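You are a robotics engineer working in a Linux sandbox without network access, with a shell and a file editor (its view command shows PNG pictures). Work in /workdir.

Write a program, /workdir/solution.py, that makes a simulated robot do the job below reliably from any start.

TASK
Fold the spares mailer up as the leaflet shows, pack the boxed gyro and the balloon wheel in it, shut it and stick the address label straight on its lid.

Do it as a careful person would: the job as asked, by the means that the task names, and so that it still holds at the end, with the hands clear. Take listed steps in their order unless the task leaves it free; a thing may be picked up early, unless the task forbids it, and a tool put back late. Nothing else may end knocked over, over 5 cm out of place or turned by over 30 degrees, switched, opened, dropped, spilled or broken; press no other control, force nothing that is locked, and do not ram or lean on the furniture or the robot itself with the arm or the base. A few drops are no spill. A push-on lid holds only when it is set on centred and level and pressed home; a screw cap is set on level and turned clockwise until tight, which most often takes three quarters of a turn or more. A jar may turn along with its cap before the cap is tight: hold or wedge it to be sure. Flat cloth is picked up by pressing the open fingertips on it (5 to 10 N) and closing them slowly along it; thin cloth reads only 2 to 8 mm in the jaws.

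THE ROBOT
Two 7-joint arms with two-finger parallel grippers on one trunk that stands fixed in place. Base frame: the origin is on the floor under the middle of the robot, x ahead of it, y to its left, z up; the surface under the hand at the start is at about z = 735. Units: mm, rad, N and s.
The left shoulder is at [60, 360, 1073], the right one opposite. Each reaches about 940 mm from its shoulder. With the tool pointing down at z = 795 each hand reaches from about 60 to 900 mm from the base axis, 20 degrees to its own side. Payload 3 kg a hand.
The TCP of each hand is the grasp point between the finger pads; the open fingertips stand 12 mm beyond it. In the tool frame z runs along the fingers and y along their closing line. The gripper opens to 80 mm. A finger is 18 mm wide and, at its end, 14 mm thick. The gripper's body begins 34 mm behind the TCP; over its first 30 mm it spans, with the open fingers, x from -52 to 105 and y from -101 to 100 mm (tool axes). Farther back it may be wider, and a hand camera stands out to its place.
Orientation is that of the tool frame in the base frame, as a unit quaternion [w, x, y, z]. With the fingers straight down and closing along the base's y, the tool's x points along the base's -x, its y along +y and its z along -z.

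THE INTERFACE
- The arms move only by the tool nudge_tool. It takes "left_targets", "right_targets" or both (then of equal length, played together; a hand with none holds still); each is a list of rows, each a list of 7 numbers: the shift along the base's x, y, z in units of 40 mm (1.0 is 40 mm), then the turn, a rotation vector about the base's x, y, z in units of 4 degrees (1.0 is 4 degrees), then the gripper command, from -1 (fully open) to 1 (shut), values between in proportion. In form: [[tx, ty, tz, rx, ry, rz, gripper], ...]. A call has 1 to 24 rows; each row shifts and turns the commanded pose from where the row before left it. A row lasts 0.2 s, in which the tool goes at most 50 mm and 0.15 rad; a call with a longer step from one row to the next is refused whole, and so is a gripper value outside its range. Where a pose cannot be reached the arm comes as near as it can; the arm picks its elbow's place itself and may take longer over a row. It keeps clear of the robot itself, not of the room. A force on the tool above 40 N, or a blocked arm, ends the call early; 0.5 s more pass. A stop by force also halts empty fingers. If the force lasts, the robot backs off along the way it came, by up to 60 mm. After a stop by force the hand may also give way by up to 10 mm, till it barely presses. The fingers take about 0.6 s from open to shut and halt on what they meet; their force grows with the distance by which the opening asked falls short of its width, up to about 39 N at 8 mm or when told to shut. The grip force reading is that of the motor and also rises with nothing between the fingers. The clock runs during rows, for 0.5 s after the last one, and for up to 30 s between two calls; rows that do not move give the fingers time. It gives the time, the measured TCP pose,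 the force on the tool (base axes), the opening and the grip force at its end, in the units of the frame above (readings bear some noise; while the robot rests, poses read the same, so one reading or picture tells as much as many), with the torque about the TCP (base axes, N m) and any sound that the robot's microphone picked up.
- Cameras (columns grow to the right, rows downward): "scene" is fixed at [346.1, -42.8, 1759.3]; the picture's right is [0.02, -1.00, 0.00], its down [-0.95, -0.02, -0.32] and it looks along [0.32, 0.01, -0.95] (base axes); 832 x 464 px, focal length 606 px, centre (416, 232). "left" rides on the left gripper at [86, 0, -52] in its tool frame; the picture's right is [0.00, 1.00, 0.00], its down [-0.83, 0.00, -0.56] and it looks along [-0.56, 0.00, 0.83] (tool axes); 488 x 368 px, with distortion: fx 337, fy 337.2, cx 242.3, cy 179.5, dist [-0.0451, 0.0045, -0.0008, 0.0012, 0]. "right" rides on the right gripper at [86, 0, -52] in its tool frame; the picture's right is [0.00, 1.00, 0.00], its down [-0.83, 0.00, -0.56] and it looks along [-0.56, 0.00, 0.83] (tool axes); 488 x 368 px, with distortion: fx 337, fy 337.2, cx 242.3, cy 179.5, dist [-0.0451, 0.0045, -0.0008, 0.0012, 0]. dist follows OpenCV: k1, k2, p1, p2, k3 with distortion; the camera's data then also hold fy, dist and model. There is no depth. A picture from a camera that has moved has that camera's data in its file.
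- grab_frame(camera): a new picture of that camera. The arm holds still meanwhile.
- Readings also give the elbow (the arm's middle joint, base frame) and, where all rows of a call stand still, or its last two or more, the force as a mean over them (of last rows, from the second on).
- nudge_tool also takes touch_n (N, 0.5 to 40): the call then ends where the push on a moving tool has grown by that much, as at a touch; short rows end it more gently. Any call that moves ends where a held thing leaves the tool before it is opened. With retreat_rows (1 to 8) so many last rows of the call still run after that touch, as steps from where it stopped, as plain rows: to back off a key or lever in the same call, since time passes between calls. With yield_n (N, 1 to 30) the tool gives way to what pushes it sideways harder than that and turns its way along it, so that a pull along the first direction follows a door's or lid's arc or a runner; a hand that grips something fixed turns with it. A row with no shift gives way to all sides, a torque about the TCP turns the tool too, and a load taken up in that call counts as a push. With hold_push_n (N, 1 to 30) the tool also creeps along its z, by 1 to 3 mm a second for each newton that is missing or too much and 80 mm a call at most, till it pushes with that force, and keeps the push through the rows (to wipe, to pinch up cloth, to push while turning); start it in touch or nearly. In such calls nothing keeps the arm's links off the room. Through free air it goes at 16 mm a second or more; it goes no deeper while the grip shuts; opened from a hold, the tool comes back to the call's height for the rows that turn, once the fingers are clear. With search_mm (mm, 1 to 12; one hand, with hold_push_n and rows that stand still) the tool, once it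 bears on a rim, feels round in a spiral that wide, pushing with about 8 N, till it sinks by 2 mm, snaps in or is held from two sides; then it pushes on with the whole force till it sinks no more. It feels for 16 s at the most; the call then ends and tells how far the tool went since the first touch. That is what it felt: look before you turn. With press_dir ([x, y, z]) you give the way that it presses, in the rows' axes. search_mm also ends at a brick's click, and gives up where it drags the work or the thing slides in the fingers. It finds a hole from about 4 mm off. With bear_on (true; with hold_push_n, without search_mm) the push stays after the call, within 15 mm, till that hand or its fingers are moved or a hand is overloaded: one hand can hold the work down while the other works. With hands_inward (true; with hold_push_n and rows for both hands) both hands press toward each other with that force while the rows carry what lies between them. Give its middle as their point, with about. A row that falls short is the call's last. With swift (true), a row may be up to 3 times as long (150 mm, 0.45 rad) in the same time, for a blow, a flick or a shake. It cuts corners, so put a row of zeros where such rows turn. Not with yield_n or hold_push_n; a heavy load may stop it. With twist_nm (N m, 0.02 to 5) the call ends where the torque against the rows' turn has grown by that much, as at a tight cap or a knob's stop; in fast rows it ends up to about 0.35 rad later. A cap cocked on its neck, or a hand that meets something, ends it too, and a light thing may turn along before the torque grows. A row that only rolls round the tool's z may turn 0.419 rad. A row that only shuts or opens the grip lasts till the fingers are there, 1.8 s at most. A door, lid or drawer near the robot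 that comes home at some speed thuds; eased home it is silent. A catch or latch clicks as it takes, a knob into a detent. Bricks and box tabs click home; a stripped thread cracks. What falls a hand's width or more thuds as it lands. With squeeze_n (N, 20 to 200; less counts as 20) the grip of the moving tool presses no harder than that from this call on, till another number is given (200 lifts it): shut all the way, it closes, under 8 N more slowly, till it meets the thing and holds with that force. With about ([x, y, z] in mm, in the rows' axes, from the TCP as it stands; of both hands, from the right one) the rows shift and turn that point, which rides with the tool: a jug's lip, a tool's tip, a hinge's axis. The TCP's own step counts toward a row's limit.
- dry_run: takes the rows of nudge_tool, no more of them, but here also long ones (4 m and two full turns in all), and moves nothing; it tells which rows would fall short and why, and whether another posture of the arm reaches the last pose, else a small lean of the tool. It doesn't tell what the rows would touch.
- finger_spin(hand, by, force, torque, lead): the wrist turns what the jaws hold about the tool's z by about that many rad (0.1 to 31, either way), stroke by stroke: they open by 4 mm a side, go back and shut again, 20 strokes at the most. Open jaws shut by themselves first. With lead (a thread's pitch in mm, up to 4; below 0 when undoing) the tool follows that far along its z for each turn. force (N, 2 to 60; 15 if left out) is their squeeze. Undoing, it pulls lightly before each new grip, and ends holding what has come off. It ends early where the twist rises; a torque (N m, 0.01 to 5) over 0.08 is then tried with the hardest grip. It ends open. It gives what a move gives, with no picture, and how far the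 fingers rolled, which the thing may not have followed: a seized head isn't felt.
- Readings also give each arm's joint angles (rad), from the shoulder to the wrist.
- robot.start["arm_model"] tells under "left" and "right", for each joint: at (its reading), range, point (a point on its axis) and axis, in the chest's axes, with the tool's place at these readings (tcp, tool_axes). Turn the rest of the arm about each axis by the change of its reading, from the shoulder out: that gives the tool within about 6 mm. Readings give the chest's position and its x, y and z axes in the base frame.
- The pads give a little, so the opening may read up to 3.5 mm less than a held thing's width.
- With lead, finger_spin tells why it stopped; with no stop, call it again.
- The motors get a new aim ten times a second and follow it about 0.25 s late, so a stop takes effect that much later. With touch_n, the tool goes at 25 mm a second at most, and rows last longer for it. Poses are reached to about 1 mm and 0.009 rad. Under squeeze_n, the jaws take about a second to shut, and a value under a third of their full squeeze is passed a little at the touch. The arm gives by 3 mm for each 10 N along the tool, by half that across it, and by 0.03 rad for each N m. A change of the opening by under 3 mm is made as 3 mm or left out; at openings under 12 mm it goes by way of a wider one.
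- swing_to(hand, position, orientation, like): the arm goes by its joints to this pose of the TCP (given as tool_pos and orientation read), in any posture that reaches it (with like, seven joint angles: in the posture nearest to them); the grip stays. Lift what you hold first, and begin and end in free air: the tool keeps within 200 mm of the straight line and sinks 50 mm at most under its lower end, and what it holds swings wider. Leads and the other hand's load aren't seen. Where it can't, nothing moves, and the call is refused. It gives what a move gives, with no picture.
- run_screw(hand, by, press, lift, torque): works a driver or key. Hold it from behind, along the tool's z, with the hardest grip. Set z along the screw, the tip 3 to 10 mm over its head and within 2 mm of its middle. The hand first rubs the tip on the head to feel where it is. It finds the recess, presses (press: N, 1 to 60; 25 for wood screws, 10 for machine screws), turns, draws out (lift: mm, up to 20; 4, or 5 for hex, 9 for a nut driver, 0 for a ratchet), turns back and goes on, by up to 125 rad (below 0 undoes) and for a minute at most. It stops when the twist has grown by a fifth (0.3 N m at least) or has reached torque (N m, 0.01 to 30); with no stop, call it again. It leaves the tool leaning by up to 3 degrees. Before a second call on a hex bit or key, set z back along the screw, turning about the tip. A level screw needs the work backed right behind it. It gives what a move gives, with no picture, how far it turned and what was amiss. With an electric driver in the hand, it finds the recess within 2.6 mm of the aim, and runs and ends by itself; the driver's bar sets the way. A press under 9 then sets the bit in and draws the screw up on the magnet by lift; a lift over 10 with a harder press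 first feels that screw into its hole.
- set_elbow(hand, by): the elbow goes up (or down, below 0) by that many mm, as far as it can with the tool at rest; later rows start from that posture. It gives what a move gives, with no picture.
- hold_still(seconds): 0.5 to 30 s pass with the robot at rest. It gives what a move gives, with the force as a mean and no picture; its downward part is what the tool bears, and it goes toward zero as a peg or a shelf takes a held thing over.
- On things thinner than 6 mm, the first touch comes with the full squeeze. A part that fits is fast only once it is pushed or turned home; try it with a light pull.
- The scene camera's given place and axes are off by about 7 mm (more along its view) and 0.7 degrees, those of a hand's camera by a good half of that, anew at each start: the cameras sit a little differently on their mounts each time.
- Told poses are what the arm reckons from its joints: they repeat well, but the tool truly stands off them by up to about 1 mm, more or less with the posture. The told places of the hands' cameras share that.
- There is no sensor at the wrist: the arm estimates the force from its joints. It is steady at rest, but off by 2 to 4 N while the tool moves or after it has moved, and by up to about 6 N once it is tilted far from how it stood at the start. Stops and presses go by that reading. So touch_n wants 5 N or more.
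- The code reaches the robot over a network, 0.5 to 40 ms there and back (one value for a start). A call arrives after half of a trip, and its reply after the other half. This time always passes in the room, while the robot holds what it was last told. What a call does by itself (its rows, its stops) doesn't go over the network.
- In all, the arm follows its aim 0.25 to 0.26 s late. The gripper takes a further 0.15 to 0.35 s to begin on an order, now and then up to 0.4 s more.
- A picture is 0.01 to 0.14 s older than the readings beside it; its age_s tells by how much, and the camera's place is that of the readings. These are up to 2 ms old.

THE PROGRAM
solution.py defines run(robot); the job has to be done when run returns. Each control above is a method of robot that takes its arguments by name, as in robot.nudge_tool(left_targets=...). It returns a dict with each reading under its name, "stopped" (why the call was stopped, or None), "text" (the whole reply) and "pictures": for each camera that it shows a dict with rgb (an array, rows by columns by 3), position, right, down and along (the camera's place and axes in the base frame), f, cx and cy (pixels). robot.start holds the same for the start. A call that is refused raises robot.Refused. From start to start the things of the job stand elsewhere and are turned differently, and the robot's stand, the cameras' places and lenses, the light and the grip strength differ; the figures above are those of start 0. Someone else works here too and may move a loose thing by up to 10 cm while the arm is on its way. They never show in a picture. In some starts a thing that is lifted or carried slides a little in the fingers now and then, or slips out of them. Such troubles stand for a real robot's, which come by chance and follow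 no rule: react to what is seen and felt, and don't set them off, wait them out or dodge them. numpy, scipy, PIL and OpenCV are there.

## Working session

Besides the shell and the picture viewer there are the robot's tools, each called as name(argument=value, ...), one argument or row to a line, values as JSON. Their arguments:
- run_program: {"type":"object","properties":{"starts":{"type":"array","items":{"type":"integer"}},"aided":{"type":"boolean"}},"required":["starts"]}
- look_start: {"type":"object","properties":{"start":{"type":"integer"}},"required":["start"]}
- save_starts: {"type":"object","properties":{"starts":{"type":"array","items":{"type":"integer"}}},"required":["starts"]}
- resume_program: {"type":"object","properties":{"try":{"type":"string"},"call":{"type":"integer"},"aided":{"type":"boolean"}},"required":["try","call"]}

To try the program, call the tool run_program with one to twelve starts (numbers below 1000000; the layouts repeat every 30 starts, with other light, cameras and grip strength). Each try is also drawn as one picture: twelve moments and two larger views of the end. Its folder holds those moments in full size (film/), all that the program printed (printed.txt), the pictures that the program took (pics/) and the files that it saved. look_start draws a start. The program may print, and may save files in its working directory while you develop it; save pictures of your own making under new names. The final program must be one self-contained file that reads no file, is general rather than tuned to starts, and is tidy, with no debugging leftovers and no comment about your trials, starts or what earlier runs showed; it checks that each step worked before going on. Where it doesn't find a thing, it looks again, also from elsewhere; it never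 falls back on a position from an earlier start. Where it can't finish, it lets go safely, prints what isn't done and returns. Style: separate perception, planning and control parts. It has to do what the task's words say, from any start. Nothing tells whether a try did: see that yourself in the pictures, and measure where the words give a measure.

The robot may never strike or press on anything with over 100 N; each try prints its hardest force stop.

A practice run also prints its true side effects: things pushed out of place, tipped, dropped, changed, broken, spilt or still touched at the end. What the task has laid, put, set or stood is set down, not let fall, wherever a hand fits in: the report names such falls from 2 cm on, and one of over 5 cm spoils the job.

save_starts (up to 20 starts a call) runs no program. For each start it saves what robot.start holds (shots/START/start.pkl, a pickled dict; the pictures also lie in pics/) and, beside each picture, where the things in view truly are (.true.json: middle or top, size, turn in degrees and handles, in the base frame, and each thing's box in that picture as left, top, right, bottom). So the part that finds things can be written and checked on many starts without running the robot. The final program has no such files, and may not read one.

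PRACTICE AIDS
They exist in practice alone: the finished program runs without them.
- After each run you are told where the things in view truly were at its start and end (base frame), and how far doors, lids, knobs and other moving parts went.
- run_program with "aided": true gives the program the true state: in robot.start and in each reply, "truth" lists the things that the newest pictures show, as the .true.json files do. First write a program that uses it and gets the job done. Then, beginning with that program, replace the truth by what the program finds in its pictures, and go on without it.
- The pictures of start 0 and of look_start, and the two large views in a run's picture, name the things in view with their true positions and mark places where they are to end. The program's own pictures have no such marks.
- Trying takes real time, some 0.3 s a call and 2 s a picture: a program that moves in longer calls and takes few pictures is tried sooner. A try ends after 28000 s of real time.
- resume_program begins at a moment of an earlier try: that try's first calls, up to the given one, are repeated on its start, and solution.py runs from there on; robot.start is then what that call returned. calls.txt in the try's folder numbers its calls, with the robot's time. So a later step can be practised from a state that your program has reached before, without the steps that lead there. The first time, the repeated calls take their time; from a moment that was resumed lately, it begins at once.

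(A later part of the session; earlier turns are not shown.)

run_program(
  starts=[1007,2028,3049,4070,5091,6112,7133,8154,9175,10196,11217,12238],
)

```text
start 1007: the program ran to its end; ended at 684 s after 416 calls; force stops 0; side effects: none; picture: runs/092_start1007/film.png
truly, at the start (base frame, mm): spares mailer middle [561.0, 28.0, 748.0], turned -90.0 degrees; boxed gyro middle [693.0, 280.0, 755.0], turned 85.0 degrees; spares mailer inside top [565.0, 28.0, 750.0], turned -90.0 degrees; balloon wheel middle [582.0, 404.0, 755.0], turned 117.0 degrees; address label middle [649.0, -316.0, 822.0], turned -90.0 degrees; spares mailer left inner wall middle [559.0, 220.0, 748.0], turned to -0.0 degrees (shut 90.0, open 0.0); label feeder middle [687.0, -316.0, 784.0], turned -90.0 degrees; spares mailer left wall top middle [560.0, 188.0, 748.0], turned to -0.0 degrees (shut 90.0, open 0.0); spares mailer right inner wall middle [562.0, -164.0, 748.0], turned to -0.0 degrees (shut 90.0, open 0.0); spares mailer right wall top middle [562.0, -132.0, 748.0], turned to -0.0 degrees (shut 90.0, open 0.0); spares mailer left outer wall middle [560.0, 155.0, 748.0], turned to 0.0 degrees (shut 90.0, open 0.0); spares mailer left back ear middle [644.0, 148.0, 748.0], turned to 0.0 degrees (shut 90.0, open 0.0); spares mailer right outer wall middle [562.0, -100.0, 748.0], turned to 0.0 degrees (shut 90.0, open 0.0); spares mailer left front ear middle [476.0, 147.0, 748.0], turned to -0.0 degrees (shut 90.0, open 0.0); spares mailer right back ear middle [646.0, -91.0, 748.0], turned to 0.0 degrees (shut 90.0, open 0.0); spares mailer right front ear middle [478.0, -92.0, 748.0], turned to -0.0 degrees (shut 90.0, open 0.0)
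truly, at the end (base frame, mm): address label middle [531.0, 13.0, 806.0], turned -88.0 degrees; spares mailer left wall top middle [525.0, 128.0, 807.0], turned to 90.1 degrees (shut 90.0, open 0.0); spares mailer right wall top middle [532.0, -62.0, 807.0], turned to 86.8 degrees (shut 90.0, open 0.0); spares mailer left lid wing middle [526.0, 115.0, 783.0], turned to 103.2 degrees (shut 90.0, open 0.0); spares mailer right lid wing middle [532.0, -50.0, 783.0], turned to 101.5 degrees (shut 90.0, open 0.0); spares mailer left outer wall middle [525.0, 131.0, 778.0], turned to 89.5 degrees (shut 90.0, open 0.0); spares mailer right outer wall middle [532.0, -66.0, 778.0], turned to 89.5 degrees (shut 90.0, open 0.0); spares mailer left inner wall middle [525.0, 124.0, 778.0], turned to 89.2 degrees (shut 90.0, open 0.0); spares mailer right inner wall middle [532.0, -58.0, 778.0], turned to 92.4 degrees (shut 90.0, open 0.0); spares mailer lid middle [529.0, 33.0, 804.0], turned to 91.5 degrees (shut 90.0, open 0.0); spares mailer back wall middle [585.0, 35.0, 778.0], turned to 90.9 degrees (shut 90.0, open 0.0); spares mailer tuck flap middle [475.0, 31.0, 776.0], turned to 88.0 degrees (shut 90.0, open 0.0); spares mailer front wall middle [472.0, 31.0, 777.0], turned to 89.4 degrees (shut 90.0, open 0.0); black project board middle [644.0, 29.0, 741.0], turned -90.0 degrees; label feeder middle [688.0, -316.0, 784.0], turned -90.0 degrees
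truly, parts that move: spares mailer left inner wall turns from 90 (shut) to 0 (open) degrees: -0 at the start, -0 to 109.2 on the way, 89.2 at the end; spares mailer left wall top turns from 90 (shut) to 0 (open) degrees: -0 at the start, -0.1 to 98.4 on the way, 90.1 at the end; spares mailer right inner wall turns from 90 (shut) to 0 (open) degrees: -0 at the start, -0 to 135 on the way, 92.4 at the end; spares mailer right wall top turns from 90 (shut) to 0 (open) degrees: -0 at the start, -0.1 to 89.4 on the way, 86.8 at the end; spares mailer left outer wall turns from 90 (shut) to 0 (open) degrees: 0 at the start, 0 to 90.5 on the way, 89.5 at the end; spares mailer left back ear turns from 90 (shut) to 0 (open) degrees: 0 at the start, -58.2 to 158.9 on the way, 89.5 at the end; spares mailer right outer wall turns from 90 (shut) to 0 (open) degrees: 0 at the start, 0 to 90.6 on the way, 89.5 at the end; spares mailer left front ear turns from 90 (shut) to 0 (open) degrees: -0 at the start, -0 to 162.3 on the way, 89.5 at the end
The mailer is packed, shut and labelled.

start 2028: the program ran to its end; ended at 662 s after 399 calls; force stops 0; side effects: none; picture: runs/092_start2028/film.png
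truly, at the start (base frame, mm): spares mailer middle [610.0, 18.0, 748.0], turned -89.0 degrees; boxed gyro middle [754.0, 418.0, 755.0], turned -148.0 degrees; spares mailer inside top [614.0, 18.0, 750.0], turned -89.0 degrees; balloon wheel middle [584.0, 296.0, 755.0], turned 83.0 degrees; address label middle [700.0, -326.0, 822.0], turned -89.0 degrees; spares mailer right inner wall middle [612.0, -174.0, 748.0], turned to -0.0 degrees (shut 90.0, open 0.0); spares mailer right wall top middle [612.0, -142.0, 748.0], turned to -0.0 degrees (shut 90.0, open 0.0); spares mailer right outer wall middle [612.0, -109.0, 748.0], turned to 0.0 degrees (shut 90.0, open 0.0); label feeder middle [738.0, -326.0, 784.0], turned -89.0 degrees; spares mailer right front ear middle [527.0, -103.0, 748.0], turned to -0.0 degrees (shut 90.0, open 0.0); spares mailer right back ear middle [696.0, -101.0, 748.0], turned to 0.0 degrees (shut 90.0, open 0.0); spares mailer left inner wall middle [608.0, 210.0, 748.0], turned to -0.0 degrees (shut 90.0, open 0.0); spares mailer right lid wing middle [782.0, -88.0, 748.0], turned to 0.0 degrees (shut 90.0, open 0.0); spares mailer left wall top middle [609.0, 178.0, 748.0], turned to -0.0 degrees (shut 90.0, open 0.0); spares mailer front wall middle [525.0, 17.0, 748.0], turned to 0.0 degrees (shut 90.0, open 0.0); spares mailer left outer wall middle [609.0, 146.0, 748.0], turned to 0.0 degrees (shut 90.0, open 0.0)
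truly, at the end (base frame, mm): address label middle [587.0, 5.0, 806.0], turned -87.0 degrees; spares mailer left wall top middle [579.0, 120.0, 807.0], turned to 89.6 degrees (shut 90.0, open 0.0); spares mailer right wall top middle [589.0, -70.0, 807.0], turned to 89.0 degrees (shut 90.0, open 0.0); spares mailer left lid wing middle [580.0, 107.0, 783.0], turned to 103.3 degrees (shut 90.0, open 0.0); spares mailer left outer wall middle [579.0, 124.0, 778.0], turned to 89.5 degrees (shut 90.0, open 0.0); spares mailer left inner wall middle [579.0, 116.0, 778.0], turned to 89.7 degrees (shut 90.0, open 0.0); spares mailer right lid wing middle [589.0, -57.0, 783.0], turned to 101.7 degrees (shut 90.0, open 0.0); spares mailer right outer wall middle [589.0, -73.0, 778.0], turned to 89.5 degrees (shut 90.0, open 0.0); spares mailer right inner wall middle [588.0, -66.0, 778.0], turned to 90.3 degrees (shut 90.0, open 0.0); spares mailer lid middle [584.0, 25.0, 804.0], turned to 91.5 degrees (shut 90.0, open 0.0); spares mailer back wall middle [640.0, 28.0, 778.0], turned to 90.9 degrees (shut 90.0, open 0.0); spares mailer tuck flap middle [530.0, 22.0, 776.0], turned to 88.0 degrees (shut 90.0, open 0.0); spares mailer front wall middle [527.0, 22.0, 777.0], turned to 89.4 degrees (shut 90.0, open 0.0); black project board middle [694.0, 19.0, 741.0], turned -89.0 degrees; label feeder middle [739.0, -325.0, 784.0], turned -90.0 degrees
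truly, parts that move: spares mailer right inner wall turns from 90 (shut) to 0 (open) degrees: -0 at the start, -0 to 133.3 on the way, 90.3 at the end; spares mailer right wall top turns from 90 (shut) to 0 (open) degrees: -0 at the start, -0.1 to 91.1 on the way, 89 at the end; spares mailer right outer wall turns from 90 (shut) to 0 (open) degrees: 0 at the start, -0.1 to 90.6 on the way, 89.5 at the end; spares mailer right front ear turns from 90 (shut) to 0 (open) degrees: -0 at the start, -0 to 160.5 on the way, 89.5 at the end; spares mailer right back ear turns from 90 (shut) to 0 (open) degrees: 0 at the start, -32.1 to 158.6 on the way, 89.5 at the end; spares mailer left inner wall turns from 90 (shut) to 0 (open) degrees: -0 at the start, -0 to 134.5 on the way, 89.7 at the end; spares mailer right lid wing turns from 90 (shut) to 0 (open) degrees: 0 at the start, 0 to 172 on the way, 101.7 at the end; spares mailer left wall top turns from 90 (shut) to 0 (open) degrees: -0 at the start, -0.1 to 91.4 on the way, 89.6 at the end
The mailer is packed, shut and labelled.

start 3049: the program ran to its end; ended at 668 s after 404 calls; force stops 0; side effects: none; picture: runs/092_start3049/film.png
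truly, at the start (base frame, mm): spares mailer middle [565.0, 96.0, 748.0], turned -90.0 degrees; boxed gyro middle [705.0, 483.0, 755.0], turned 29.0 degrees; spares mailer inside top [569.0, 96.0, 750.0], turned -90.0 degrees; balloon wheel middle [533.0, 445.0, 755.0], turned 42.0 degrees; address label middle [650.0, -250.0, 822.0], turned -90.0 degrees; spares mailer right back ear middle [649.0, -24.0, 748.0], turned to 0.0 degrees (shut 90.0, open 0.0); spares mailer right outer wall middle [565.0, -32.0, 748.0], turned to 0.0 degrees (shut 90.0, open 0.0); spares mailer right wall top middle [564.0, -64.0, 748.0], turned to -0.0 degrees (shut 90.0, open 0.0); spares mailer right inner wall middle [564.0, -96.0, 748.0], turned to -0.0 degrees (shut 90.0, open 0.0); spares mailer right lid wing middle [735.0, -13.0, 748.0], turned to 0.0 degrees (shut 90.0, open 0.0); spares mailer back wall middle [651.0, 95.0, 748.0], turned to -0.0 degrees (shut 90.0, open 0.0); spares mailer right front ear middle [480.0, -24.0, 748.0], turned to -0.0 degrees (shut 90.0, open 0.0); black project board middle [648.0, 95.0, 741.0], turned -90.0 degrees; spares mailer lid middle [735.0, 95.0, 748.0], turned to 0.0 degrees (shut 90.0, open 0.0); label feeder middle [688.0, -250.0, 784.0], turned -90.0 degrees; spares mailer front wall middle [480.0, 96.0, 748.0], turned to 0.0 degrees (shut 90.0, open 0.0)
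truly, at the end (base frame, mm): spares mailer middle [537.0, 102.0, 748.0], turned -88.0 degrees; address label middle [538.0, 85.0, 806.0], turned -88.0 degrees; spares mailer left wall top middle [534.0, 198.0, 807.0], turned to 89.1 degrees (shut 90.0, open 0.0); spares mailer right wall top middle [540.0, 7.0, 807.0], turned to 89.0 degrees (shut 90.0, open 0.0); spares mailer left lid wing middle [535.0, 184.0, 783.0], turned to 103.2 degrees (shut 90.0, open 0.0); spares mailer right lid wing middle [540.0, 20.0, 783.0], turned to 101.5 degrees (shut 90.0, open 0.0); spares mailer left outer wall middle [534.0, 201.0, 778.0], turned to 89.5 degrees (shut 90.0, open 0.0); spares mailer left inner wall middle [534.0, 194.0, 778.0], turned to 90.2 degrees (shut 90.0, open 0.0); spares mailer right outer wall middle [540.0, 4.0, 778.0], turned to 89.5 degrees (shut 90.0, open 0.0); spares mailer right inner wall middle [540.0, 11.0, 778.0], turned to 90.3 degrees (shut 90.0, open 0.0); spares mailer lid middle [538.0, 102.0, 804.0], turned to 91.5 degrees (shut 90.0, open 0.0); spares mailer back wall middle [593.0, 104.0, 778.0], turned to 90.9 degrees (shut 90.0, open 0.0); spares mailer tuck flap middle [483.0, 101.0, 776.0], turned to 88.0 degrees (shut 90.0, open 0.0); spares mailer front wall middle [480.0, 101.0, 777.0], turned to 89.4 degrees (shut 90.0, open 0.0); black project board middle [649.0, 95.0, 741.0], turned -90.0 degrees; label feeder middle [688.0, -250.0, 784.0], turned -90.0 degrees
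truly, parts that move: spares mailer right back ear turns from 90 (shut) to 0 (open) degrees: 0 at the start, -33.3 to 158.5 on the way, 89.5 at the end; spares mailer right outer wall turns from 90 (shut) to 0 (open) degrees: 0 at the start, -0.1 to 90.6 on the way, 89.5 at the end; spares mailer right wall top turns from 90 (shut) to 0 (open) degrees: -0 at the start, -0 to 91.2 on the way, 89 at the end; spares mailer right inner wall turns from 90 (shut) to 0 (open) degrees: -0 at the start, -0 to 134.1 on the way, 90.3 at the end; spares mailer right lid wing turns from 90 (shut) to 0 (open) degrees: 0 at the start, 0 to 172 on the way, 101.5 at the end; spares mailer back wall turns from 90 (shut) to 0 (open) degrees: -0 at the start, -0 to 155.4 on the way, 90.9 at the end; spares mailer right front ear turns from 90 (shut) to 0 (open) degrees: -0 at the start, -0 to 165.8 on the way, 89.5 at the end; spares mailer lid turns from 90 (shut) to 0 (open) degrees: 0 at the start, -48.1 to 91.5 on the way, 91.5 at the end
The mailer is packed, shut and labelled.

start 4070: the program ran to its end; ended at 689 s after 431 calls; force stops 0; side effects: none; picture: runs/092_start4070/film.png
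truly, at the start (base frame, mm): spares mailer middle [563.0, -30.0, 748.0], turned -90.0 degrees; boxed gyro middle [714.0, 261.0, 755.0], turned -96.0 degrees; spares mailer inside top [567.0, -30.0, 750.0], turned -90.0 degrees; balloon wheel middle [490.0, 275.0, 755.0], turned 55.0 degrees; address label middle [649.0, -375.0, 822.0], turned -90.0 degrees; label feeder middle [687.0, -375.0, 784.0], turned -90.0 degrees; spares mailer right inner wall middle [563.0, -222.0, 748.0], turned to -0.0 degrees (shut 90.0, open 0.0); spares mailer right wall top middle [563.0, -190.0, 748.0], turned to -0.0 degrees (shut 90.0, open 0.0); spares mailer right back ear middle [647.0, -150.0, 748.0], turned to 0.0 degrees (shut 90.0, open 0.0); spares mailer right outer wall middle [563.0, -158.0, 748.0], turned to 0.0 degrees (shut 90.0, open 0.0); spares mailer left inner wall middle [563.0, 162.0, 748.0], turned to -0.0 degrees (shut 90.0, open 0.0); spares mailer right lid wing middle [733.0, -138.0, 748.0], turned to 0.0 degrees (shut 90.0, open 0.0); spares mailer left wall top middle [563.0, 130.0, 748.0], turned to -0.0 degrees (shut 90.0, open 0.0); spares mailer right front ear middle [479.0, -150.0, 748.0], turned to -0.0 degrees (shut 90.0, open 0.0); spares mailer left outer wall middle [563.0, 97.0, 748.0], turned to 0.0 degrees (shut 90.0, open 0.0); spares mailer left back ear middle [648.0, 90.0, 748.0], turned to 0.0 degrees (shut 90.0, open 0.0)
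truly, at the end (base frame, mm): address label middle [536.0, -41.0, 806.0], turned -89.0 degrees; spares mailer left wall top middle [533.0, 74.0, 806.0], turned to 90.8 degrees (shut 90.0, open 0.0); spares mailer right wall top middle [538.0, -116.0, 807.0], turned to 89.0 degrees (shut 90.0, open 0.0); spares mailer left lid wing middle [534.0, 61.0, 783.0], turned to 103.2 degrees (shut 90.0, open 0.0); spares mailer left outer wall middle [533.0, 78.0, 778.0], turned to 89.5 degrees (shut 90.0, open 0.0); spares mailer right lid wing middle [538.0, -103.0, 783.0], turned to 101.6 degrees (shut 90.0, open 0.0); spares mailer left inner wall middle [533.0, 71.0, 778.0], turned to 88.5 degrees (shut 90.0, open 0.0); spares mailer right outer wall middle [538.0, -119.0, 778.0], turned to 89.5 degrees (shut 90.0, open 0.0); spares mailer right inner wall middle [538.0, -112.0, 778.0], turned to 90.3 degrees (shut 90.0, open 0.0); spares mailer lid middle [536.0, -21.0, 804.0], turned to 91.5 degrees (shut 90.0, open 0.0); spares mailer back wall middle [591.0, -19.0, 778.0], turned to 90.9 degrees (shut 90.0, open 0.0); spares mailer tuck flap middle [482.0, -22.0, 776.0], turned to 88.0 degrees (shut 90.0, open 0.0); spares mailer front wall middle [479.0, -22.0, 777.0], turned to 89.4 degrees (shut 90.0, open 0.0); black project board middle [647.0, -30.0, 741.0], turned -90.0 degrees; label feeder middle [688.0, -375.0, 784.0], turned -90.0 degrees
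truly, parts that move: spares mailer right inner wall turns from 90 (shut) to 0 (open) degrees: -0 at the start, -0 to 135.5 on the way, 90.3 at the end; spares mailer right wall top turns from 90 (shut) to 0 (open) degrees: -0 at the start, -0.1 to 91.5 on the way, 89 at the end; spares mailer right back ear turns from 90 (shut) to 0 (open) degrees: 0 at the start, -33.2 to 160.9 on the way, 89.5 at the end; spares mailer right outer wall turns from 90 (shut) to 0 (open) degrees: 0 at the start, -0.2 to 90.6 on the way, 89.5 at the end; spares mailer left inner wall turns from 90 (shut) to 0 (open) degrees: -0 at the start, -0 to 112.3 on the way, 88.5 at the end; spares mailer right lid wing turns from 90 (shut) to 0 (open) degrees: 0 at the start, 0 to 172 on the way, 101.6 at the end; spares mailer left wall top turns from 90 (shut) to 0 (open) degrees: -0 at the start, -0 to 98.4 on the way, 90.8 at the end; spares mailer right front ear turns from 90 (shut) to 0 (open) degrees: -0 at the start, -0 to 159.6 on the way, 89.5 at the end
The mailer is packed, shut and labelled.

start 5091: the program ran to its end; ended at 645 s after 400 calls; force stops 0; side effects: none; picture: runs/092_start5091/film.png
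truly, at the start (base frame, mm): spares mailer middle [572.0, -70.0, 748.0], turned -90.0 degrees; boxed gyro middle [693.0, 286.0, 755.0], turned 20.0 degrees; spares mailer inside top [576.0, -70.0, 750.0], turned -90.0 degrees; balloon wheel middle [592.0, 328.0, 755.0], turned 145.0 degrees; address label middle [658.0, -415.0, 822.0], turned -90.0 degrees; spares mailer left inner wall middle [572.0, 122.0, 748.0], turned to -0.0 degrees (shut 90.0, open 0.0); spares mailer left wall top middle [572.0, 90.0, 748.0], turned to -0.0 degrees (shut 90.0, open 0.0); spares mailer right wall top middle [572.0, -230.0, 748.0], turned to -0.0 degrees (shut 90.0, open 0.0); spares mailer right outer wall middle [572.0, -198.0, 748.0], turned to 0.0 degrees (shut 90.0, open 0.0); spares mailer right inner wall middle [572.0, -262.0, 748.0], turned to -0.0 degrees (shut 90.0, open 0.0); spares mailer right front ear middle [488.0, -190.0, 748.0], turned to -0.0 degrees (shut 90.0, open 0.0); spares mailer left outer wall middle [572.0, 58.0, 748.0], turned to 0.0 degrees (shut 90.0, open 0.0); spares mailer left back ear middle [656.0, 50.0, 748.0], turned to 0.0 degrees (shut 90.0, open 0.0); spares mailer right back ear middle [656.0, -190.0, 748.0], turned to 0.0 degrees (shut 90.0, open 0.0); spares mailer front wall middle [487.0, -70.0, 748.0], turned to 0.0 degrees (shut 90.0, open 0.0); spares mailer left lid wing middle [742.0, 38.0, 748.0], turned to 0.0 degrees (shut 90.0, open 0.0)
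truly, at the end (base frame, mm): address label middle [524.0, -88.0, 806.0], turned -88.0 degrees; spares mailer left wall top middle [521.0, 29.0, 807.0], turned to 89.3 degrees (shut 90.0, open 0.0); spares mailer right wall top middle [526.0, -161.0, 807.0], turned to 89.9 degrees (shut 90.0, open 0.0); spares mailer left lid wing middle [522.0, 16.0, 783.0], turned to 103.3 degrees (shut 90.0, open 0.0); spares mailer right lid wing middle [527.0, -149.0, 783.0], turned to 101.6 degrees (shut 90.0, open 0.0); spares mailer left outer wall middle [520.0, 33.0, 778.0], turned to 89.5 degrees (shut 90.0, open 0.0); spares mailer left inner wall middle [521.0, 25.0, 778.0], turned to 90.0 degrees (shut 90.0, open 0.0); spares mailer right outer wall middle [527.0, -164.0, 778.0], turned to 89.5 degrees (shut 90.0, open 0.0); spares mailer right inner wall middle [526.0, -157.0, 778.0], turned to 89.4 degrees (shut 90.0, open 0.0); spares mailer lid middle [524.0, -66.0, 804.0], turned to 91.5 degrees (shut 90.0, open 0.0); spares mailer back wall middle [579.0, -64.0, 778.0], turned to 90.9 degrees (shut 90.0, open 0.0); spares mailer front wall middle [467.0, -68.0, 777.0], turned to 89.4 degrees (shut 90.0, open 0.0); spares mailer tuck flap middle [470.0, -68.0, 776.0], turned to 88.0 degrees (shut 90.0, open 0.0); black project board middle [655.0, -70.0, 741.0], turned -90.0 degrees; label feeder middle [699.0, -415.0, 784.0], turned -90.0 degrees
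truly, parts that move: spares mailer left inner wall turns from 90 (shut) to 0 (open) degrees: -0 at the start, -0 to 108.3 on the way, 90 at the end; spares mailer left wall top turns from 90 (shut) to 0 (open) degrees: -0 at the start, -0 to 98.1 on the way, 89.3 at the end; spares mailer right wall top turns from 90 (shut) to 0 (open) degrees: -0 at the start, -0 to 97.9 on the way, 89.9 at the end; spares mailer right outer wall turns from 90 (shut) to 0 (open) degrees: 0 at the start, 0 to 90.5 on the way, 89.5 at the end; spares mailer right inner wall turns from 90 (shut) to 0 (open) degrees: -0 at the start, -0 to 101.3 on the way, 89.4 at the end; spares mailer right front ear turns from 90 (shut) to 0 (open) degrees: -0 at the start, -0 to 165.5 on the way, 89.5 at the end; spares mailer left outer wall turns from 90 (shut) to 0 (open) degrees: 0 at the start, 0 to 90.5 on the way, 89.5 at the end; spares mailer left back ear turns from 90 (shut) to 0 (open) degrees: 0 at the start, -58.4 to 159.8 on the way, 89.5 at the end
The mailer is packed, shut and labelled.

start 6112: the program ran to its end; ended at 216 s after 135 calls; force stops 2, the hardest at 40 N; side effects: none; picture: runs/092_start6112/film.png
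truly, at the start (base frame, mm): spares mailer middle [576.0, -51.0, 748.0], turned -94.0 degrees; boxed gyro middle [706.0, 244.0, 755.0], turned -164.0 degrees; spares mailer inside top [580.0, -51.0, 750.0], turned -94.0 degrees; balloon wheel middle [593.0, 257.0, 755.0], turned -117.0 degrees; address label middle [652.0, -355.0, 822.0], turned -89.0 degrees; spares mailer right wall top middle [565.0, -210.0, 748.0], turned to -0.0 degrees (shut 90.0, open 0.0); spares mailer right outer wall middle [567.0, -178.0, 748.0], turned to 0.0 degrees (shut 90.0, open 0.0); spares mailer right inner wall middle [563.0, -242.0, 748.0], turned to -0.0 degrees (shut 90.0, open 0.0); spares mailer right back ear middle [652.0, -176.0, 748.0], turned to 0.0 degrees (shut 90.0, open 0.0); spares mailer right front ear middle [484.0, -164.0, 748.0], turned to -0.0 degrees (shut 90.0, open 0.0); label feeder middle [690.0, -354.0, 784.0], turned -89.0 degrees; spares mailer right lid wing middle [738.0, -170.0, 748.0], turned to 0.0 degrees (shut 90.0, open 0.0); spares mailer back wall middle [661.0, -56.0, 748.0], turned to -0.0 degrees (shut 90.0, open 0.0); spares mailer left inner wall middle [589.0, 141.0, 748.0], turned to -0.0 degrees (shut 90.0, open 0.0); spares mailer front wall middle [491.0, -45.0, 748.0], turned to 0.0 degrees (shut 90.0, open 0.0); spares mailer left wall top middle [587.0, 109.0, 748.0], turned to -0.0 degrees (shut 90.0, open 0.0)
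truly, at the end (base frame, mm): spares mailer middle [537.0, -23.0, 748.0], turned -85.0 degrees; boxed gyro middle [706.0, 244.0, 755.0], turned -164.0 degrees; spares mailer inside top [541.0, -23.0, 750.0], turned -85.0 degrees; balloon wheel middle [593.0, 257.0, 755.0], turned -117.0 degrees; address label middle [652.0, -355.0, 822.0], turned -89.0 degrees; spares mailer left lid wing middle [609.0, 92.0, 858.0], turned to 1.1 degrees (shut 90.0, open 0.0); spares mailer right lid wing middle [627.0, -124.0, 857.0], turned to 0.0 degrees (shut 90.0, open 0.0); spares mailer tuck flap middle [651.0, -14.0, 930.0], turned to -1.3 degrees (shut 90.0, open 0.0); spares mailer left back ear middle [595.0, 100.0, 776.0], turned to -25.1 degrees (shut 90.0, open 0.0); spares mailer left inner wall middle [522.0, 168.0, 749.0], turned to 0.0 degrees (shut 90.0, open 0.0); spares mailer right inner wall middle [552.0, -214.0, 749.0], turned to 0.0 degrees (shut 90.0, open 0.0); spares mailer left wall top middle [524.0, 136.0, 749.0], turned to 0.4 degrees (shut 90.0, open 0.0); spares mailer right wall top middle [550.0, -182.0, 749.0], turned to -0.0 degrees (shut 90.0, open 0.0); spares mailer right back ear middle [617.0, -133.0, 776.0], turned to -32.0 degrees (shut 90.0, open 0.0); spares mailer lid middle [618.0, -16.0, 857.0], turned to -22.1 degrees (shut 90.0, open 0.0); spares mailer left outer wall middle [527.0, 104.0, 749.0], turned to 0.0 degrees (shut 90.0, open 0.0)
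truly, parts that move: spares mailer right wall top turns from 90 (shut) to 0 (open) degrees: -0 at the start, -0 to -0 on the way, -0 at the end; spares mailer right outer wall turns from 90 (shut) to 0 (open) degrees: 0 at the start, 0 to 0.1 on the way, 0 at the end; spares mailer right inner wall turns from 90 (shut) to 0 (open) degrees: -0 at the start, -0 to -0 on the way, 0 at the end; spares mailer right back ear turns from 90 (shut) to 0 (open) degrees: 0 at the start, -32 to 0.1 on the way, -32 at the end; spares mailer right front ear turns from 90 (shut) to 0 (open) degrees: -0 at the start, -0 to -0 on the way, 0 at the end; spares mailer right lid wing turns from 90 (shut) to 0 (open) degrees: 0 at the start, 0 to 0 on the way, 0 at the end; spares mailer back wall turns from 90 (shut) to 0 (open) degrees: -0 at the start, -0 to 154.9 on the way, 88.1 at the end; spares mailer left inner wall turns from 90 (shut) to 0 (open) degrees: -0 at the start, -0 to -0 on the way, 0 at the end
Stopped while raising the front wall: the front wall does not come up.
Not done: raising the front wall, taking it in the left hand, folding the right ears, locking the right wall, taking it in the right hand, folding the left ears, locking the left wall, letting go of the tray, packing the gyro, packing the wheel, creasing the left wing, creasing the right wing, bending the tuck flap, shutting the lid, peeling the label, sticking the label on

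start 7133: the program ran to its end; ended at 676 s after 402 calls; force stops 0; side effects: none; picture: runs/092_start7133/film.png
truly, at the start (base frame, mm): spares mailer middle [569.0, -39.0, 748.0], turned -90.0 degrees; boxed gyro middle [720.0, 360.0, 755.0], turned 149.0 degrees; spares mailer inside top [573.0, -39.0, 750.0], turned -90.0 degrees; balloon wheel middle [627.0, 290.0, 755.0], turned 31.0 degrees; address label middle [653.0, -385.0, 822.0], turned -90.0 degrees; spares mailer right front ear middle [484.0, -158.0, 748.0], turned to -0.0 degrees (shut 90.0, open 0.0); spares mailer right outer wall middle [568.0, -166.0, 748.0], turned to 0.0 degrees (shut 90.0, open 0.0); spares mailer right wall top middle [568.0, -199.0, 748.0], turned to -0.0 degrees (shut 90.0, open 0.0); spares mailer right inner wall middle [568.0, -231.0, 748.0], turned to -0.0 degrees (shut 90.0, open 0.0); spares mailer front wall middle [484.0, -38.0, 748.0], turned to 0.0 degrees (shut 90.0, open 0.0); spares mailer right back ear middle [653.0, -159.0, 748.0], turned to 0.0 degrees (shut 90.0, open 0.0); spares mailer back wall middle [655.0, -40.0, 748.0], turned to -0.0 degrees (shut 90.0, open 0.0); black project board middle [652.0, -40.0, 741.0], turned -90.0 degrees; spares mailer right lid wing middle [739.0, -148.0, 748.0], turned to 0.0 degrees (shut 90.0, open 0.0); spares mailer left front ear middle [486.0, 81.0, 748.0], turned to -0.0 degrees (shut 90.0, open 0.0); spares mailer left inner wall middle [570.0, 153.0, 748.0], turned to -0.0 degrees (shut 90.0, open 0.0)
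truly, at the end (base frame, mm): address label middle [539.0, -48.0, 806.0], turned -89.0 degrees; spares mailer left wall top middle [536.0, 68.0, 807.0], turned to 89.9 degrees (shut 90.0, open 0.0); spares mailer right wall top middle [540.0, -123.0, 807.0], turned to 88.7 degrees (shut 90.0, open 0.0); spares mailer left lid wing middle [537.0, 55.0, 783.0], turned to 103.3 degrees (shut 90.0, open 0.0); spares mailer left outer wall middle [536.0, 71.0, 778.0], turned to 89.5 degrees (shut 90.0, open 0.0); spares mailer left inner wall middle [536.0, 64.0, 778.0], turned to 89.4 degrees (shut 90.0, open 0.0); spares mailer right lid wing middle [541.0, -110.0, 783.0], turned to 101.4 degrees (shut 90.0, open 0.0); spares mailer right outer wall middle [540.0, -126.0, 778.0], turned to 89.5 degrees (shut 90.0, open 0.0); spares mailer right inner wall middle [540.0, -119.0, 778.0], turned to 90.6 degrees (shut 90.0, open 0.0); spares mailer lid middle [539.0, -27.0, 804.0], turned to 91.5 degrees (shut 90.0, open 0.0); spares mailer back wall middle [594.0, -26.0, 778.0], turned to 90.9 degrees (shut 90.0, open 0.0); spares mailer tuck flap middle [485.0, -28.0, 776.0], turned to 88.0 degrees (shut 90.0, open 0.0); spares mailer front wall middle [482.0, -29.0, 777.0], turned to 89.4 degrees (shut 90.0, open 0.0); black project board middle [653.0, -40.0, 741.0], turned -90.0 degrees; label feeder middle [696.0, -385.0, 784.0], turned -91.0 degrees
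truly, parts that move: spares mailer right front ear turns from 90 (shut) to 0 (open) degrees: -0 at the start, -0 to 163.4 on the way, 89.5 at the end; spares mailer right outer wall turns from 90 (shut) to 0 (open) degrees: 0 at the start, -0.2 to 90.6 on the way, 89.5 at the end; spares mailer right wall top turns from 90 (shut) to 0 (open) degrees: -0 at the start, -0.1 to 91.1 on the way, 88.7 at the end; spares mailer right inner wall turns from 90 (shut) to 0 (open) degrees: -0 at the start, -0 to 134.2 on the way, 90.6 at the end; spares mailer front wall turns from 90 (shut) to 0 (open) degrees: 0 at the start, 0 to 91.7 on the way, 89.4 at the end; spares mailer right back ear turns from 90 (shut) to 0 (open) degrees: 0 at the start, -34 to 158.3 on the way, 89.5 at the end; spares mailer back wall turns from 90 (shut) to 0 (open) degrees: -0 at the start, -0 to 155.7 on the way, 90.9 at the end; spares mailer right lid wing turns from 90 (shut) to 0 (open) degrees: 0 at the start, 0 to 172 on the way, 101.4 at the end
The mailer is packed, shut and labelled.

start 8154: the program ran to its end; ended at 693 s after 419 calls; force stops 0; side effects: none; picture: runs/092_start8154/film.png
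truly, at the start (base frame, mm): spares mailer middle [563.0, 30.0, 748.0], turned -89.0 degrees; boxed gyro middle [723.0, 332.0, 755.0], turned -88.0 degrees; spares mailer inside top [567.0, 30.0, 750.0], turned -89.0 degrees; balloon wheel middle [476.0, 295.0, 755.0], turned -151.0 degrees; address label middle [654.0, -314.0, 822.0], turned -89.0 degrees; spares mailer left inner wall middle [561.0, 221.0, 748.0], turned to -0.0 degrees (shut 90.0, open 0.0); spares mailer left wall top middle [561.0, 190.0, 748.0], turned to -0.0 degrees (shut 90.0, open 0.0); spares mailer right inner wall middle [566.0, -162.0, 748.0], turned to -0.0 degrees (shut 90.0, open 0.0); spares mailer left outer wall middle [562.0, 157.0, 748.0], turned to 0.0 degrees (shut 90.0, open 0.0); spares mailer right wall top middle [566.0, -130.0, 748.0], turned to -0.0 degrees (shut 90.0, open 0.0); spares mailer right outer wall middle [565.0, -98.0, 748.0], turned to 0.0 degrees (shut 90.0, open 0.0); spares mailer right back ear middle [649.0, -89.0, 748.0], turned to 0.0 degrees (shut 90.0, open 0.0); spares mailer left back ear middle [646.0, 151.0, 748.0], turned to 0.0 degrees (shut 90.0, open 0.0); label feeder middle [692.0, -314.0, 784.0], turned -89.0 degrees; spares mailer left front ear middle [478.0, 148.0, 748.0], turned to -0.0 degrees (shut 90.0, open 0.0); spares mailer right front ear middle [481.0, -91.0, 748.0], turned to -0.0 degrees (shut 90.0, open 0.0)
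truly, at the end (base frame, mm): spares mailer middle [536.0, 37.0, 748.0], turned -87.0 degrees; address label middle [538.0, 19.0, 806.0], turned -88.0 degrees; spares mailer right wall top middle [541.0, -58.0, 807.0], turned to 88.8 degrees (shut 90.0, open 0.0); spares mailer left wall top middle [531.0, 132.0, 807.0], turned to 89.9 degrees (shut 90.0, open 0.0); spares mailer right lid wing middle [541.0, -46.0, 783.0], turned to 101.5 degrees (shut 90.0, open 0.0); spares mailer left lid wing middle [532.0, 119.0, 783.0], turned to 103.2 degrees (shut 90.0, open 0.0); spares mailer right outer wall middle [541.0, -62.0, 778.0], turned to 89.5 degrees (shut 90.0, open 0.0); spares mailer left outer wall middle [530.0, 135.0, 778.0], turned to 89.5 degrees (shut 90.0, open 0.0); spares mailer right inner wall middle [541.0, -54.0, 778.0], turned to 90.5 degrees (shut 90.0, open 0.0); spares mailer left inner wall middle [531.0, 128.0, 778.0], turned to 89.4 degrees (shut 90.0, open 0.0); spares mailer lid middle [536.0, 37.0, 804.0], turned to 91.5 degrees (shut 90.0, open 0.0); spares mailer back wall middle [592.0, 40.0, 778.0], turned to 90.9 degrees (shut 90.0, open 0.0); spares mailer tuck flap middle [482.0, 34.0, 776.0], turned to 88.0 degrees (shut 90.0, open 0.0); spares mailer front wall middle [479.0, 34.0, 777.0], turned to 89.4 degrees (shut 90.0, open 0.0); black project board middle [647.0, 31.0, 741.0], turned -89.0 degrees; label feeder middle [693.0, -314.0, 784.0], turned -89.0 degrees
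truly, parts that move: spares mailer left inner wall turns from 90 (shut) to 0 (open) degrees: -0 at the start, -0 to 109.8 on the way, 89.4 at the end; spares mailer left wall top turns from 90 (shut) to 0 (open) degrees: -0 at the start, -0.1 to 98.7 on the way, 89.9 at the end; spares mailer right inner wall turns from 90 (shut) to 0 (open) degrees: -0 at the start, -0 to 134.9 on the way, 90.5 at the end; spares mailer left outer wall turns from 90 (shut) to 0 (open) degrees: 0 at the start, 0 to 90.5 on the way, 89.5 at the end; spares mailer right wall top turns from 90 (shut) to 0 (open) degrees: -0 at the start, -0.1 to 90.6 on the way, 88.8 at the end; spares mailer right outer wall turns from 90 (shut) to 0 (open) degrees: 0 at the start, 0 to 90.6 on the way, 89.5 at the end; spares mailer right back ear turns from 90 (shut) to 0 (open) degrees: 0 at the start, -33.6 to 160.6 on the way, 89.5 at the end; spares mailer left back ear turns from 90 (shut) to 0 (open) degrees: 0 at the start, -58.1 to 160.6 on the way, 89.5 at the end
The mailer is packed, shut and labelled.

start 9175: the program ran to its end; ended at 667 s after 404 calls; force stops 0; side effects: none; picture: runs/092_start9175/film.png
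truly, at the start (base frame, mm): spares mailer middle [564.0, 30.0, 748.0], turned -89.0 degrees; boxed gyro middle [721.0, 379.0, 755.0], turned 63.0 degrees; spares mailer inside top [568.0, 30.0, 750.0], turned -89.0 degrees; balloon wheel middle [565.0, 404.0, 755.0], turned 160.0 degrees; address label middle [654.0, -314.0, 822.0], turned -89.0 degrees; spares mailer right back ear middle [649.0, -89.0, 748.0], turned to 0.0 degrees (shut 90.0, open 0.0); label feeder middle [692.0, -314.0, 784.0], turned -89.0 degrees; spares mailer right lid wing middle [735.0, -76.0, 748.0], turned to 0.0 degrees (shut 90.0, open 0.0); spares mailer left inner wall middle [561.0, 222.0, 748.0], turned to -0.0 degrees (shut 90.0, open 0.0); spares mailer right inner wall middle [566.0, -162.0, 748.0], turned to -0.0 degrees (shut 90.0, open 0.0); spares mailer right wall top middle [566.0, -130.0, 748.0], turned to -0.0 degrees (shut 90.0, open 0.0); spares mailer right outer wall middle [565.0, -98.0, 748.0], turned to 0.0 degrees (shut 90.0, open 0.0); spares mailer left wall top middle [562.0, 190.0, 748.0], turned to -0.0 degrees (shut 90.0, open 0.0); spares mailer left outer wall middle [562.0, 157.0, 748.0], turned to 0.0 degrees (shut 90.0, open 0.0); spares mailer left back ear middle [646.0, 151.0, 748.0], turned to 0.0 degrees (shut 90.0, open 0.0); spares mailer back wall middle [649.0, 31.0, 748.0], turned to -0.0 degrees (shut 90.0, open 0.0)
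truly, at the end (base frame, mm): address label middle [534.0, 19.0, 806.0], turned -87.0 degrees; spares mailer left wall top middle [528.0, 135.0, 807.0], turned to 89.0 degrees (shut 90.0, open 0.0); spares mailer right wall top middle [538.0, -56.0, 807.0], turned to 88.0 degrees (shut 90.0, open 0.0); spares mailer left lid wing middle [529.0, 122.0, 783.0], turned to 103.1 degrees (shut 90.0, open 0.0); spares mailer right lid wing middle [538.0, -43.0, 783.0], turned to 101.5 degrees (shut 90.0, open 0.0); spares mailer left outer wall middle [527.0, 138.0, 778.0], turned to 89.5 degrees (shut 90.0, open 0.0); spares mailer right outer wall middle [538.0, -59.0, 778.0], turned to 89.5 degrees (shut 90.0, open 0.0); spares mailer left inner wall middle [528.0, 131.0, 778.0], turned to 90.3 degrees (shut 90.0, open 0.0); spares mailer right inner wall middle [537.0, -52.0, 778.0], turned to 91.3 degrees (shut 90.0, open 0.0); spares mailer lid middle [533.0, 40.0, 804.0], turned to 91.5 degrees (shut 90.0, open 0.0); spares mailer back wall middle [589.0, 42.0, 778.0], turned to 90.9 degrees (shut 90.0, open 0.0); spares mailer tuck flap middle [479.0, 37.0, 776.0], turned to 88.0 degrees (shut 90.0, open 0.0); spares mailer front wall middle [476.0, 37.0, 777.0], turned to 89.3 degrees (shut 90.0, open 0.0); black project board middle [647.0, 31.0, 741.0], turned -89.0 degrees; label feeder middle [692.0, -314.0, 784.0], turned -89.0 degrees
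truly, parts that move: spares mailer right back ear turns from 90 (shut) to 0 (open) degrees: 0 at the start, -33.6 to 159.4 on the way, 89.5 at the end; spares mailer right lid wing turns from 90 (shut) to 0 (open) degrees: 0 at the start, 0 to 172 on the way, 101.5 at the end; spares mailer left inner wall turns from 90 (shut) to 0 (open) degrees: -0 at the start, -0 to 110.5 on the way, 90.3 at the end; spares mailer right inner wall turns from 90 (shut) to 0 (open) degrees: -0 at the start, -0 to 134.2 on the way, 91.3 at the end; spares mailer right wall top turns from 90 (shut) to 0 (open) degrees: -0 at the start, -0.1 to 90.5 on the way, 88 at the end; spares mailer right outer wall turns from 90 (shut) to 0 (open) degrees: 0 at the start, 0 to 90.6 on the way, 89.5 at the end; spares mailer left wall top turns from 90 (shut) to 0 (open) degrees: -0 at the start, -0 to 98.6 on the way, 89 at the end; spares mailer left outer wall turns from 90 (shut) to 0 (open) degrees: 0 at the start, 0 to 90.5 on the way, 89.5 at the end
The mailer is packed, shut and labelled.

start 10196: the program ran to its end; ended at 664 s after 407 calls; force stops 0; side effects: none; picture: runs/092_start10196/film.png
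truly, at the start (base frame, mm): spares mailer middle [570.0, 56.0, 748.0], turned -90.0 degrees; boxed gyro middle [723.0, 313.0, 755.0], turned -8.0 degrees; spares mailer inside top [574.0, 56.0, 750.0], turned -90.0 degrees; balloon wheel middle [552.0, 371.0, 755.0], turned 86.0 degrees; address label middle [658.0, -289.0, 822.0], turned -90.0 degrees; spares mailer right front ear middle [486.0, -65.0, 748.0], turned to -0.0 degrees (shut 90.0, open 0.0); spares mailer left inner wall middle [568.0, 247.0, 748.0], turned to -0.0 degrees (shut 90.0, open 0.0); spares mailer right outer wall middle [570.0, -72.0, 748.0], turned to 0.0 degrees (shut 90.0, open 0.0); spares mailer left front ear middle [485.0, 175.0, 748.0], turned to -0.0 degrees (shut 90.0, open 0.0); spares mailer left wall top middle [569.0, 216.0, 748.0], turned to -0.0 degrees (shut 90.0, open 0.0); spares mailer right wall top middle [571.0, -104.0, 748.0], turned to -0.0 degrees (shut 90.0, open 0.0); spares mailer right inner wall middle [571.0, -136.0, 748.0], turned to -0.0 degrees (shut 90.0, open 0.0); spares mailer left outer wall middle [569.0, 183.0, 748.0], turned to 0.0 degrees (shut 90.0, open 0.0); spares mailer front wall middle [484.0, 55.0, 748.0], turned to 0.0 degrees (shut 90.0, open 0.0); spares mailer right back ear middle [655.0, -64.0, 748.0], turned to 0.0 degrees (shut 90.0, open 0.0); spares mailer left back ear middle [653.0, 176.0, 748.0], turned to 0.0 degrees (shut 90.0, open 0.0)
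truly, at the end (base frame, mm): spares mailer middle [539.0, 66.0, 748.0], turned -88.0 degrees; address label middle [541.0, 44.0, 806.0], turned -87.0 degrees; spares mailer left wall top middle [535.0, 161.0, 807.0], turned to 89.3 degrees (shut 90.0, open 0.0); spares mailer right wall top middle [543.0, -30.0, 807.0], turned to 88.2 degrees (shut 90.0, open 0.0); spares mailer left lid wing middle [537.0, 148.0, 783.0], turned to 103.2 degrees (shut 90.0, open 0.0); spares mailer right lid wing middle [543.0, -17.0, 783.0], turned to 101.6 degrees (shut 90.0, open 0.0); spares mailer left outer wall middle [535.0, 164.0, 778.0], turned to 89.5 degrees (shut 90.0, open 0.0); spares mailer right outer wall middle [543.0, -33.0, 778.0], turned to 89.5 degrees (shut 90.0, open 0.0); spares mailer left inner wall middle [536.0, 157.0, 778.0], turned to 90.0 degrees (shut 90.0, open 0.0); spares mailer right inner wall middle [543.0, -26.0, 778.0], turned to 91.0 degrees (shut 90.0, open 0.0); spares mailer lid middle [540.0, 66.0, 804.0], turned to 91.5 degrees (shut 90.0, open 0.0); spares mailer back wall middle [595.0, 68.0, 778.0], turned to 90.9 degrees (shut 90.0, open 0.0); spares mailer tuck flap middle [486.0, 63.0, 776.0], turned to 88.0 degrees (shut 90.0, open 0.0); spares mailer front wall middle [483.0, 63.0, 777.0], turned to 89.4 degrees (shut 90.0, open 0.0); black project board middle [653.0, 56.0, 741.0], turned -90.0 degrees; label feeder middle [697.0, -288.0, 784.0], turned -90.0 degrees
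truly, parts that move: spares mailer right front ear turns from 90 (shut) to 0 (open) degrees: -0 at the start, -0 to 164.3 on the way, 89.5 at the end; spares mailer left inner wall turns from 90 (shut) to 0 (open) degrees: -0 at the start, -0 to 110.5 on the way, 90 at the end; spares mailer right outer wall turns from 90 (shut) to 0 (open) degrees: 0 at the start, -0.4 to 90.6 on the way, 89.5 at the end; spares mailer left front ear turns from 90 (shut) to 0 (open) degrees: -0 at the start, -0 to 162.3 on the way, 89.7 at the end; spares mailer left wall top turns from 90 (shut) to 0 (open) degrees: -0 at the start, -0 to 98.6 on the way, 89.3 at the end; spares mailer right wall top turns from 90 (shut) to 0 (open) degrees: -0 at the start, -0.1 to 90.9 on the way, 88.2 at the end; spares mailer right inner wall turns from 90 (shut) to 0 (open) degrees: -0 at the start, -0 to 134.7 on the way, 91 at the end; spares mailer left outer wall turns from 90 (shut) to 0 (open) degrees: 0 at the start, 0 to 90.5 on the way, 89.5 at the end
The mailer is packed, shut and labelled.

start 11217: the program ran to its end; ended at 663 s after 409 calls; force stops 0; side effects: none; picture: runs/092_start11217/film.png
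truly, at the start (base frame, mm): spares mailer middle [572.0, 30.0, 748.0], turned -90.0 degrees; boxed gyro middle [695.0, 292.0, 755.0], turned 138.0 degrees; spares mailer inside top [576.0, 30.0, 750.0], turned -90.0 degrees; balloon wheel middle [570.0, 380.0, 755.0], turned 41.0 degrees; address label middle [658.0, -315.0, 822.0], turned -90.0 degrees; spares mailer left inner wall middle [572.0, 222.0, 748.0], turned to -0.0 degrees (shut 90.0, open 0.0); spares mailer left wall top middle [572.0, 190.0, 748.0], turned to -0.0 degrees (shut 90.0, open 0.0); spares mailer right inner wall middle [572.0, -162.0, 748.0], turned to -0.0 degrees (shut 90.0, open 0.0); spares mailer right wall top middle [572.0, -130.0, 748.0], turned to -0.0 degrees (shut 90.0, open 0.0); spares mailer right outer wall middle [572.0, -98.0, 748.0], turned to 0.0 degrees (shut 90.0, open 0.0); spares mailer left outer wall middle [572.0, 158.0, 748.0], turned to 0.0 degrees (shut 90.0, open 0.0); spares mailer right back ear middle [656.0, -90.0, 748.0], turned to 0.0 degrees (shut 90.0, open 0.0); spares mailer left back ear middle [656.0, 150.0, 748.0], turned to 0.0 degrees (shut 90.0, open 0.0); label feeder middle [696.0, -315.0, 784.0], turned -90.0 degrees; spares mailer right front ear middle [488.0, -90.0, 748.0], turned to -0.0 degrees (shut 90.0, open 0.0); spares mailer left front ear middle [488.0, 150.0, 748.0], turned to -0.0 degrees (shut 90.0, open 0.0)
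truly, at the end (base frame, mm): address label middle [547.0, 17.0, 806.0], turned -89.0 degrees; spares mailer left wall top middle [542.0, 132.0, 806.0], turned to 90.6 degrees (shut 90.0, open 0.0); spares mailer right wall top middle [547.0, -58.0, 807.0], turned to 88.3 degrees (shut 90.0, open 0.0); spares mailer left lid wing middle [543.0, 119.0, 783.0], turned to 103.2 degrees (shut 90.0, open 0.0); spares mailer right lid wing middle [548.0, -45.0, 783.0], turned to 101.6 degrees (shut 90.0, open 0.0); spares mailer left outer wall middle [542.0, 136.0, 778.0], turned to 89.5 degrees (shut 90.0, open 0.0); spares mailer right outer wall middle [547.0, -61.0, 778.0], turned to 89.5 degrees (shut 90.0, open 0.0); spares mailer left inner wall middle [542.0, 129.0, 778.0], turned to 88.7 degrees (shut 90.0, open 0.0); spares mailer right inner wall middle [547.0, -54.0, 778.0], turned to 91.0 degrees (shut 90.0, open 0.0); spares mailer lid middle [545.0, 37.0, 804.0], turned to 91.5 degrees (shut 90.0, open 0.0); spares mailer back wall middle [601.0, 39.0, 778.0], turned to 90.9 degrees (shut 90.0, open 0.0); spares mailer tuck flap middle [491.0, 36.0, 776.0], turned to 88.0 degrees (shut 90.0, open 0.0); spares mailer front wall middle [488.0, 36.0, 777.0], turned to 89.4 degrees (shut 90.0, open 0.0); black project board middle [656.0, 30.0, 741.0], turned -90.0 degrees; label feeder middle [697.0, -315.0, 784.0], turned -90.0 degrees
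truly, parts that move: spares mailer left inner wall turns from 90 (shut) to 0 (open) degrees: -0 at the start, -0 to 109.3 on the way, 88.7 at the end; spares mailer left wall top turns from 90 (shut) to 0 (open) degrees: -0 at the start, -0.1 to 98.6 on the way, 90.6 at the end; spares mailer right inner wall turns from 90 (shut) to 0 (open) degrees: -0 at the start, -0 to 137.8 on the way, 91 at the end; spares mailer right wall top turns from 90 (shut) to 0 (open) degrees: -0 at the start, -0.1 to 90.8 on the way, 88.3 at the end; spares mailer right outer wall turns from 90 (shut) to 0 (open) degrees: 0 at the start, 0 to 90.6 on the way, 89.5 at the end; spares mailer left outer wall turns from 90 (shut) to 0 (open) degrees: 0 at the start, 0 to 90.5 on the way, 89.5 at the end; spares mailer right back ear turns from 90 (shut) to 0 (open) degrees: 0 at the start, -33.7 to 160.3 on the way, 89.5 at the end; spares mailer left back ear turns from 90 (shut) to 0 (open) degrees: 0 at the start, -58.9 to 159.3 on the way, 89.5 at the end
The mailer is packed, shut and labelled.

start 12238: the program ran to its end; ended at 658 s after 405 calls; force stops 0; side effects: none; picture: runs/092_start12238/film.png
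truly, at the start (base frame, mm): spares mailer middle [565.0, -5.0, 748.0], turned -90.0 degrees; boxed gyro middle [716.0, 345.0, 755.0], turned -82.0 degrees; spares mailer inside top [569.0, -5.0, 750.0], turned -90.0 degrees; balloon wheel middle [552.0, 315.0, 755.0], turned -24.0 degrees; address label middle [651.0, -350.0, 822.0], turned -90.0 degrees; spares mailer right inner wall middle [565.0, -197.0, 748.0], turned to -0.0 degrees (shut 90.0, open 0.0); spares mailer right wall top middle [565.0, -165.0, 748.0], turned to -0.0 degrees (shut 90.0, open 0.0); spares mailer right outer wall middle [565.0, -132.0, 748.0], turned to 0.0 degrees (shut 90.0, open 0.0); spares mailer right back ear middle [649.0, -125.0, 748.0], turned to 0.0 degrees (shut 90.0, open 0.0); spares mailer right front ear middle [481.0, -125.0, 748.0], turned to -0.0 degrees (shut 90.0, open 0.0); label feeder middle [689.0, -350.0, 784.0], turned -90.0 degrees; spares mailer left inner wall middle [565.0, 187.0, 748.0], turned to -0.0 degrees (shut 90.0, open 0.0); spares mailer left wall top middle [565.0, 155.0, 748.0], turned to -0.0 degrees (shut 90.0, open 0.0); spares mailer right lid wing middle [735.0, -113.0, 748.0], turned to 0.0 degrees (shut 90.0, open 0.0); spares mailer left outer wall middle [565.0, 123.0, 748.0], turned to 0.0 degrees (shut 90.0, open 0.0); spares mailer left front ear middle [480.0, 115.0, 748.0], turned to -0.0 degrees (shut 90.0, open 0.0)
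truly, at the end (base frame, mm): address label middle [536.0, -22.0, 806.0], turned -88.0 degrees; spares mailer left wall top middle [533.0, 93.0, 807.0], turned to 89.6 degrees (shut 90.0, open 0.0); spares mailer right wall top middle [537.0, -97.0, 807.0], turned to 88.7 degrees (shut 90.0, open 0.0); spares mailer left lid wing middle [533.0, 80.0, 783.0], turned to 103.1 degrees (shut 90.0, open 0.0); spares mailer left outer wall middle [532.0, 97.0, 778.0], turned to 89.5 degrees (shut 90.0, open 0.0); spares mailer right lid wing middle [538.0, -85.0, 783.0], turned to 101.5 degrees (shut 90.0, open 0.0); spares mailer left inner wall middle [533.0, 89.0, 778.0], turned to 89.7 degrees (shut 90.0, open 0.0); spares mailer right outer wall middle [537.0, -100.0, 778.0], turned to 89.5 degrees (shut 90.0, open 0.0); spares mailer right inner wall middle [537.0, -93.0, 778.0], turned to 90.6 degrees (shut 90.0, open 0.0); spares mailer lid middle [536.0, -2.0, 804.0], turned to 91.5 degrees (shut 90.0, open 0.0); spares mailer back wall middle [591.0, -1.0, 778.0], turned to 90.9 degrees (shut 90.0, open 0.0); spares mailer tuck flap middle [481.0, -3.0, 776.0], turned to 88.0 degrees (shut 90.0, open 0.0); spares mailer front wall middle [478.0, -3.0, 777.0], turned to 89.4 degrees (shut 90.0, open 0.0); black project board middle [648.0, -5.0, 741.0], turned -90.0 degrees; label feeder middle [690.0, -350.0, 784.0], turned -90.0 degrees
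truly, parts that move: spares mailer right inner wall turns from 90 (shut) to 0 (open) degrees: -0 at the start, -0 to 106.9 on the way, 90.6 at the end; spares mailer right wall top turns from 90 (shut) to 0 (open) degrees: -0 at the start, -0 to 98.8 on the way, 88.7 at the end; spares mailer right outer wall turns from 90 (shut) to 0 (open) degrees: 0 at the start, 0 to 90.5 on the way, 89.5 at the end; spares mailer right back ear turns from 90 (shut) to 0 (open) degrees: 0 at the start, -33.7 to 158 on the way, 89.5 at the end; spares mailer right front ear turns from 90 (shut) to 0 (open) degrees: -0 at the start, -0 to 161.9 on the way, 89.5 at the end; spares mailer left inner wall turns from 90 (shut) to 0 (open) degrees: -0 at the start, -0 to 134.7 on the way, 89.7 at the end; spares mailer left wall top turns from 90 (shut) to 0 (open) degrees: -0 at the start, -0 to 91.5 on the way, 89.6 at the end; spares mailer right lid wing turns from 90 (shut) to 0 (open) degrees: 0 at the start, 0 to 172 on the way, 101.5 at the end
The mailer is packed, shut and labelled.
```

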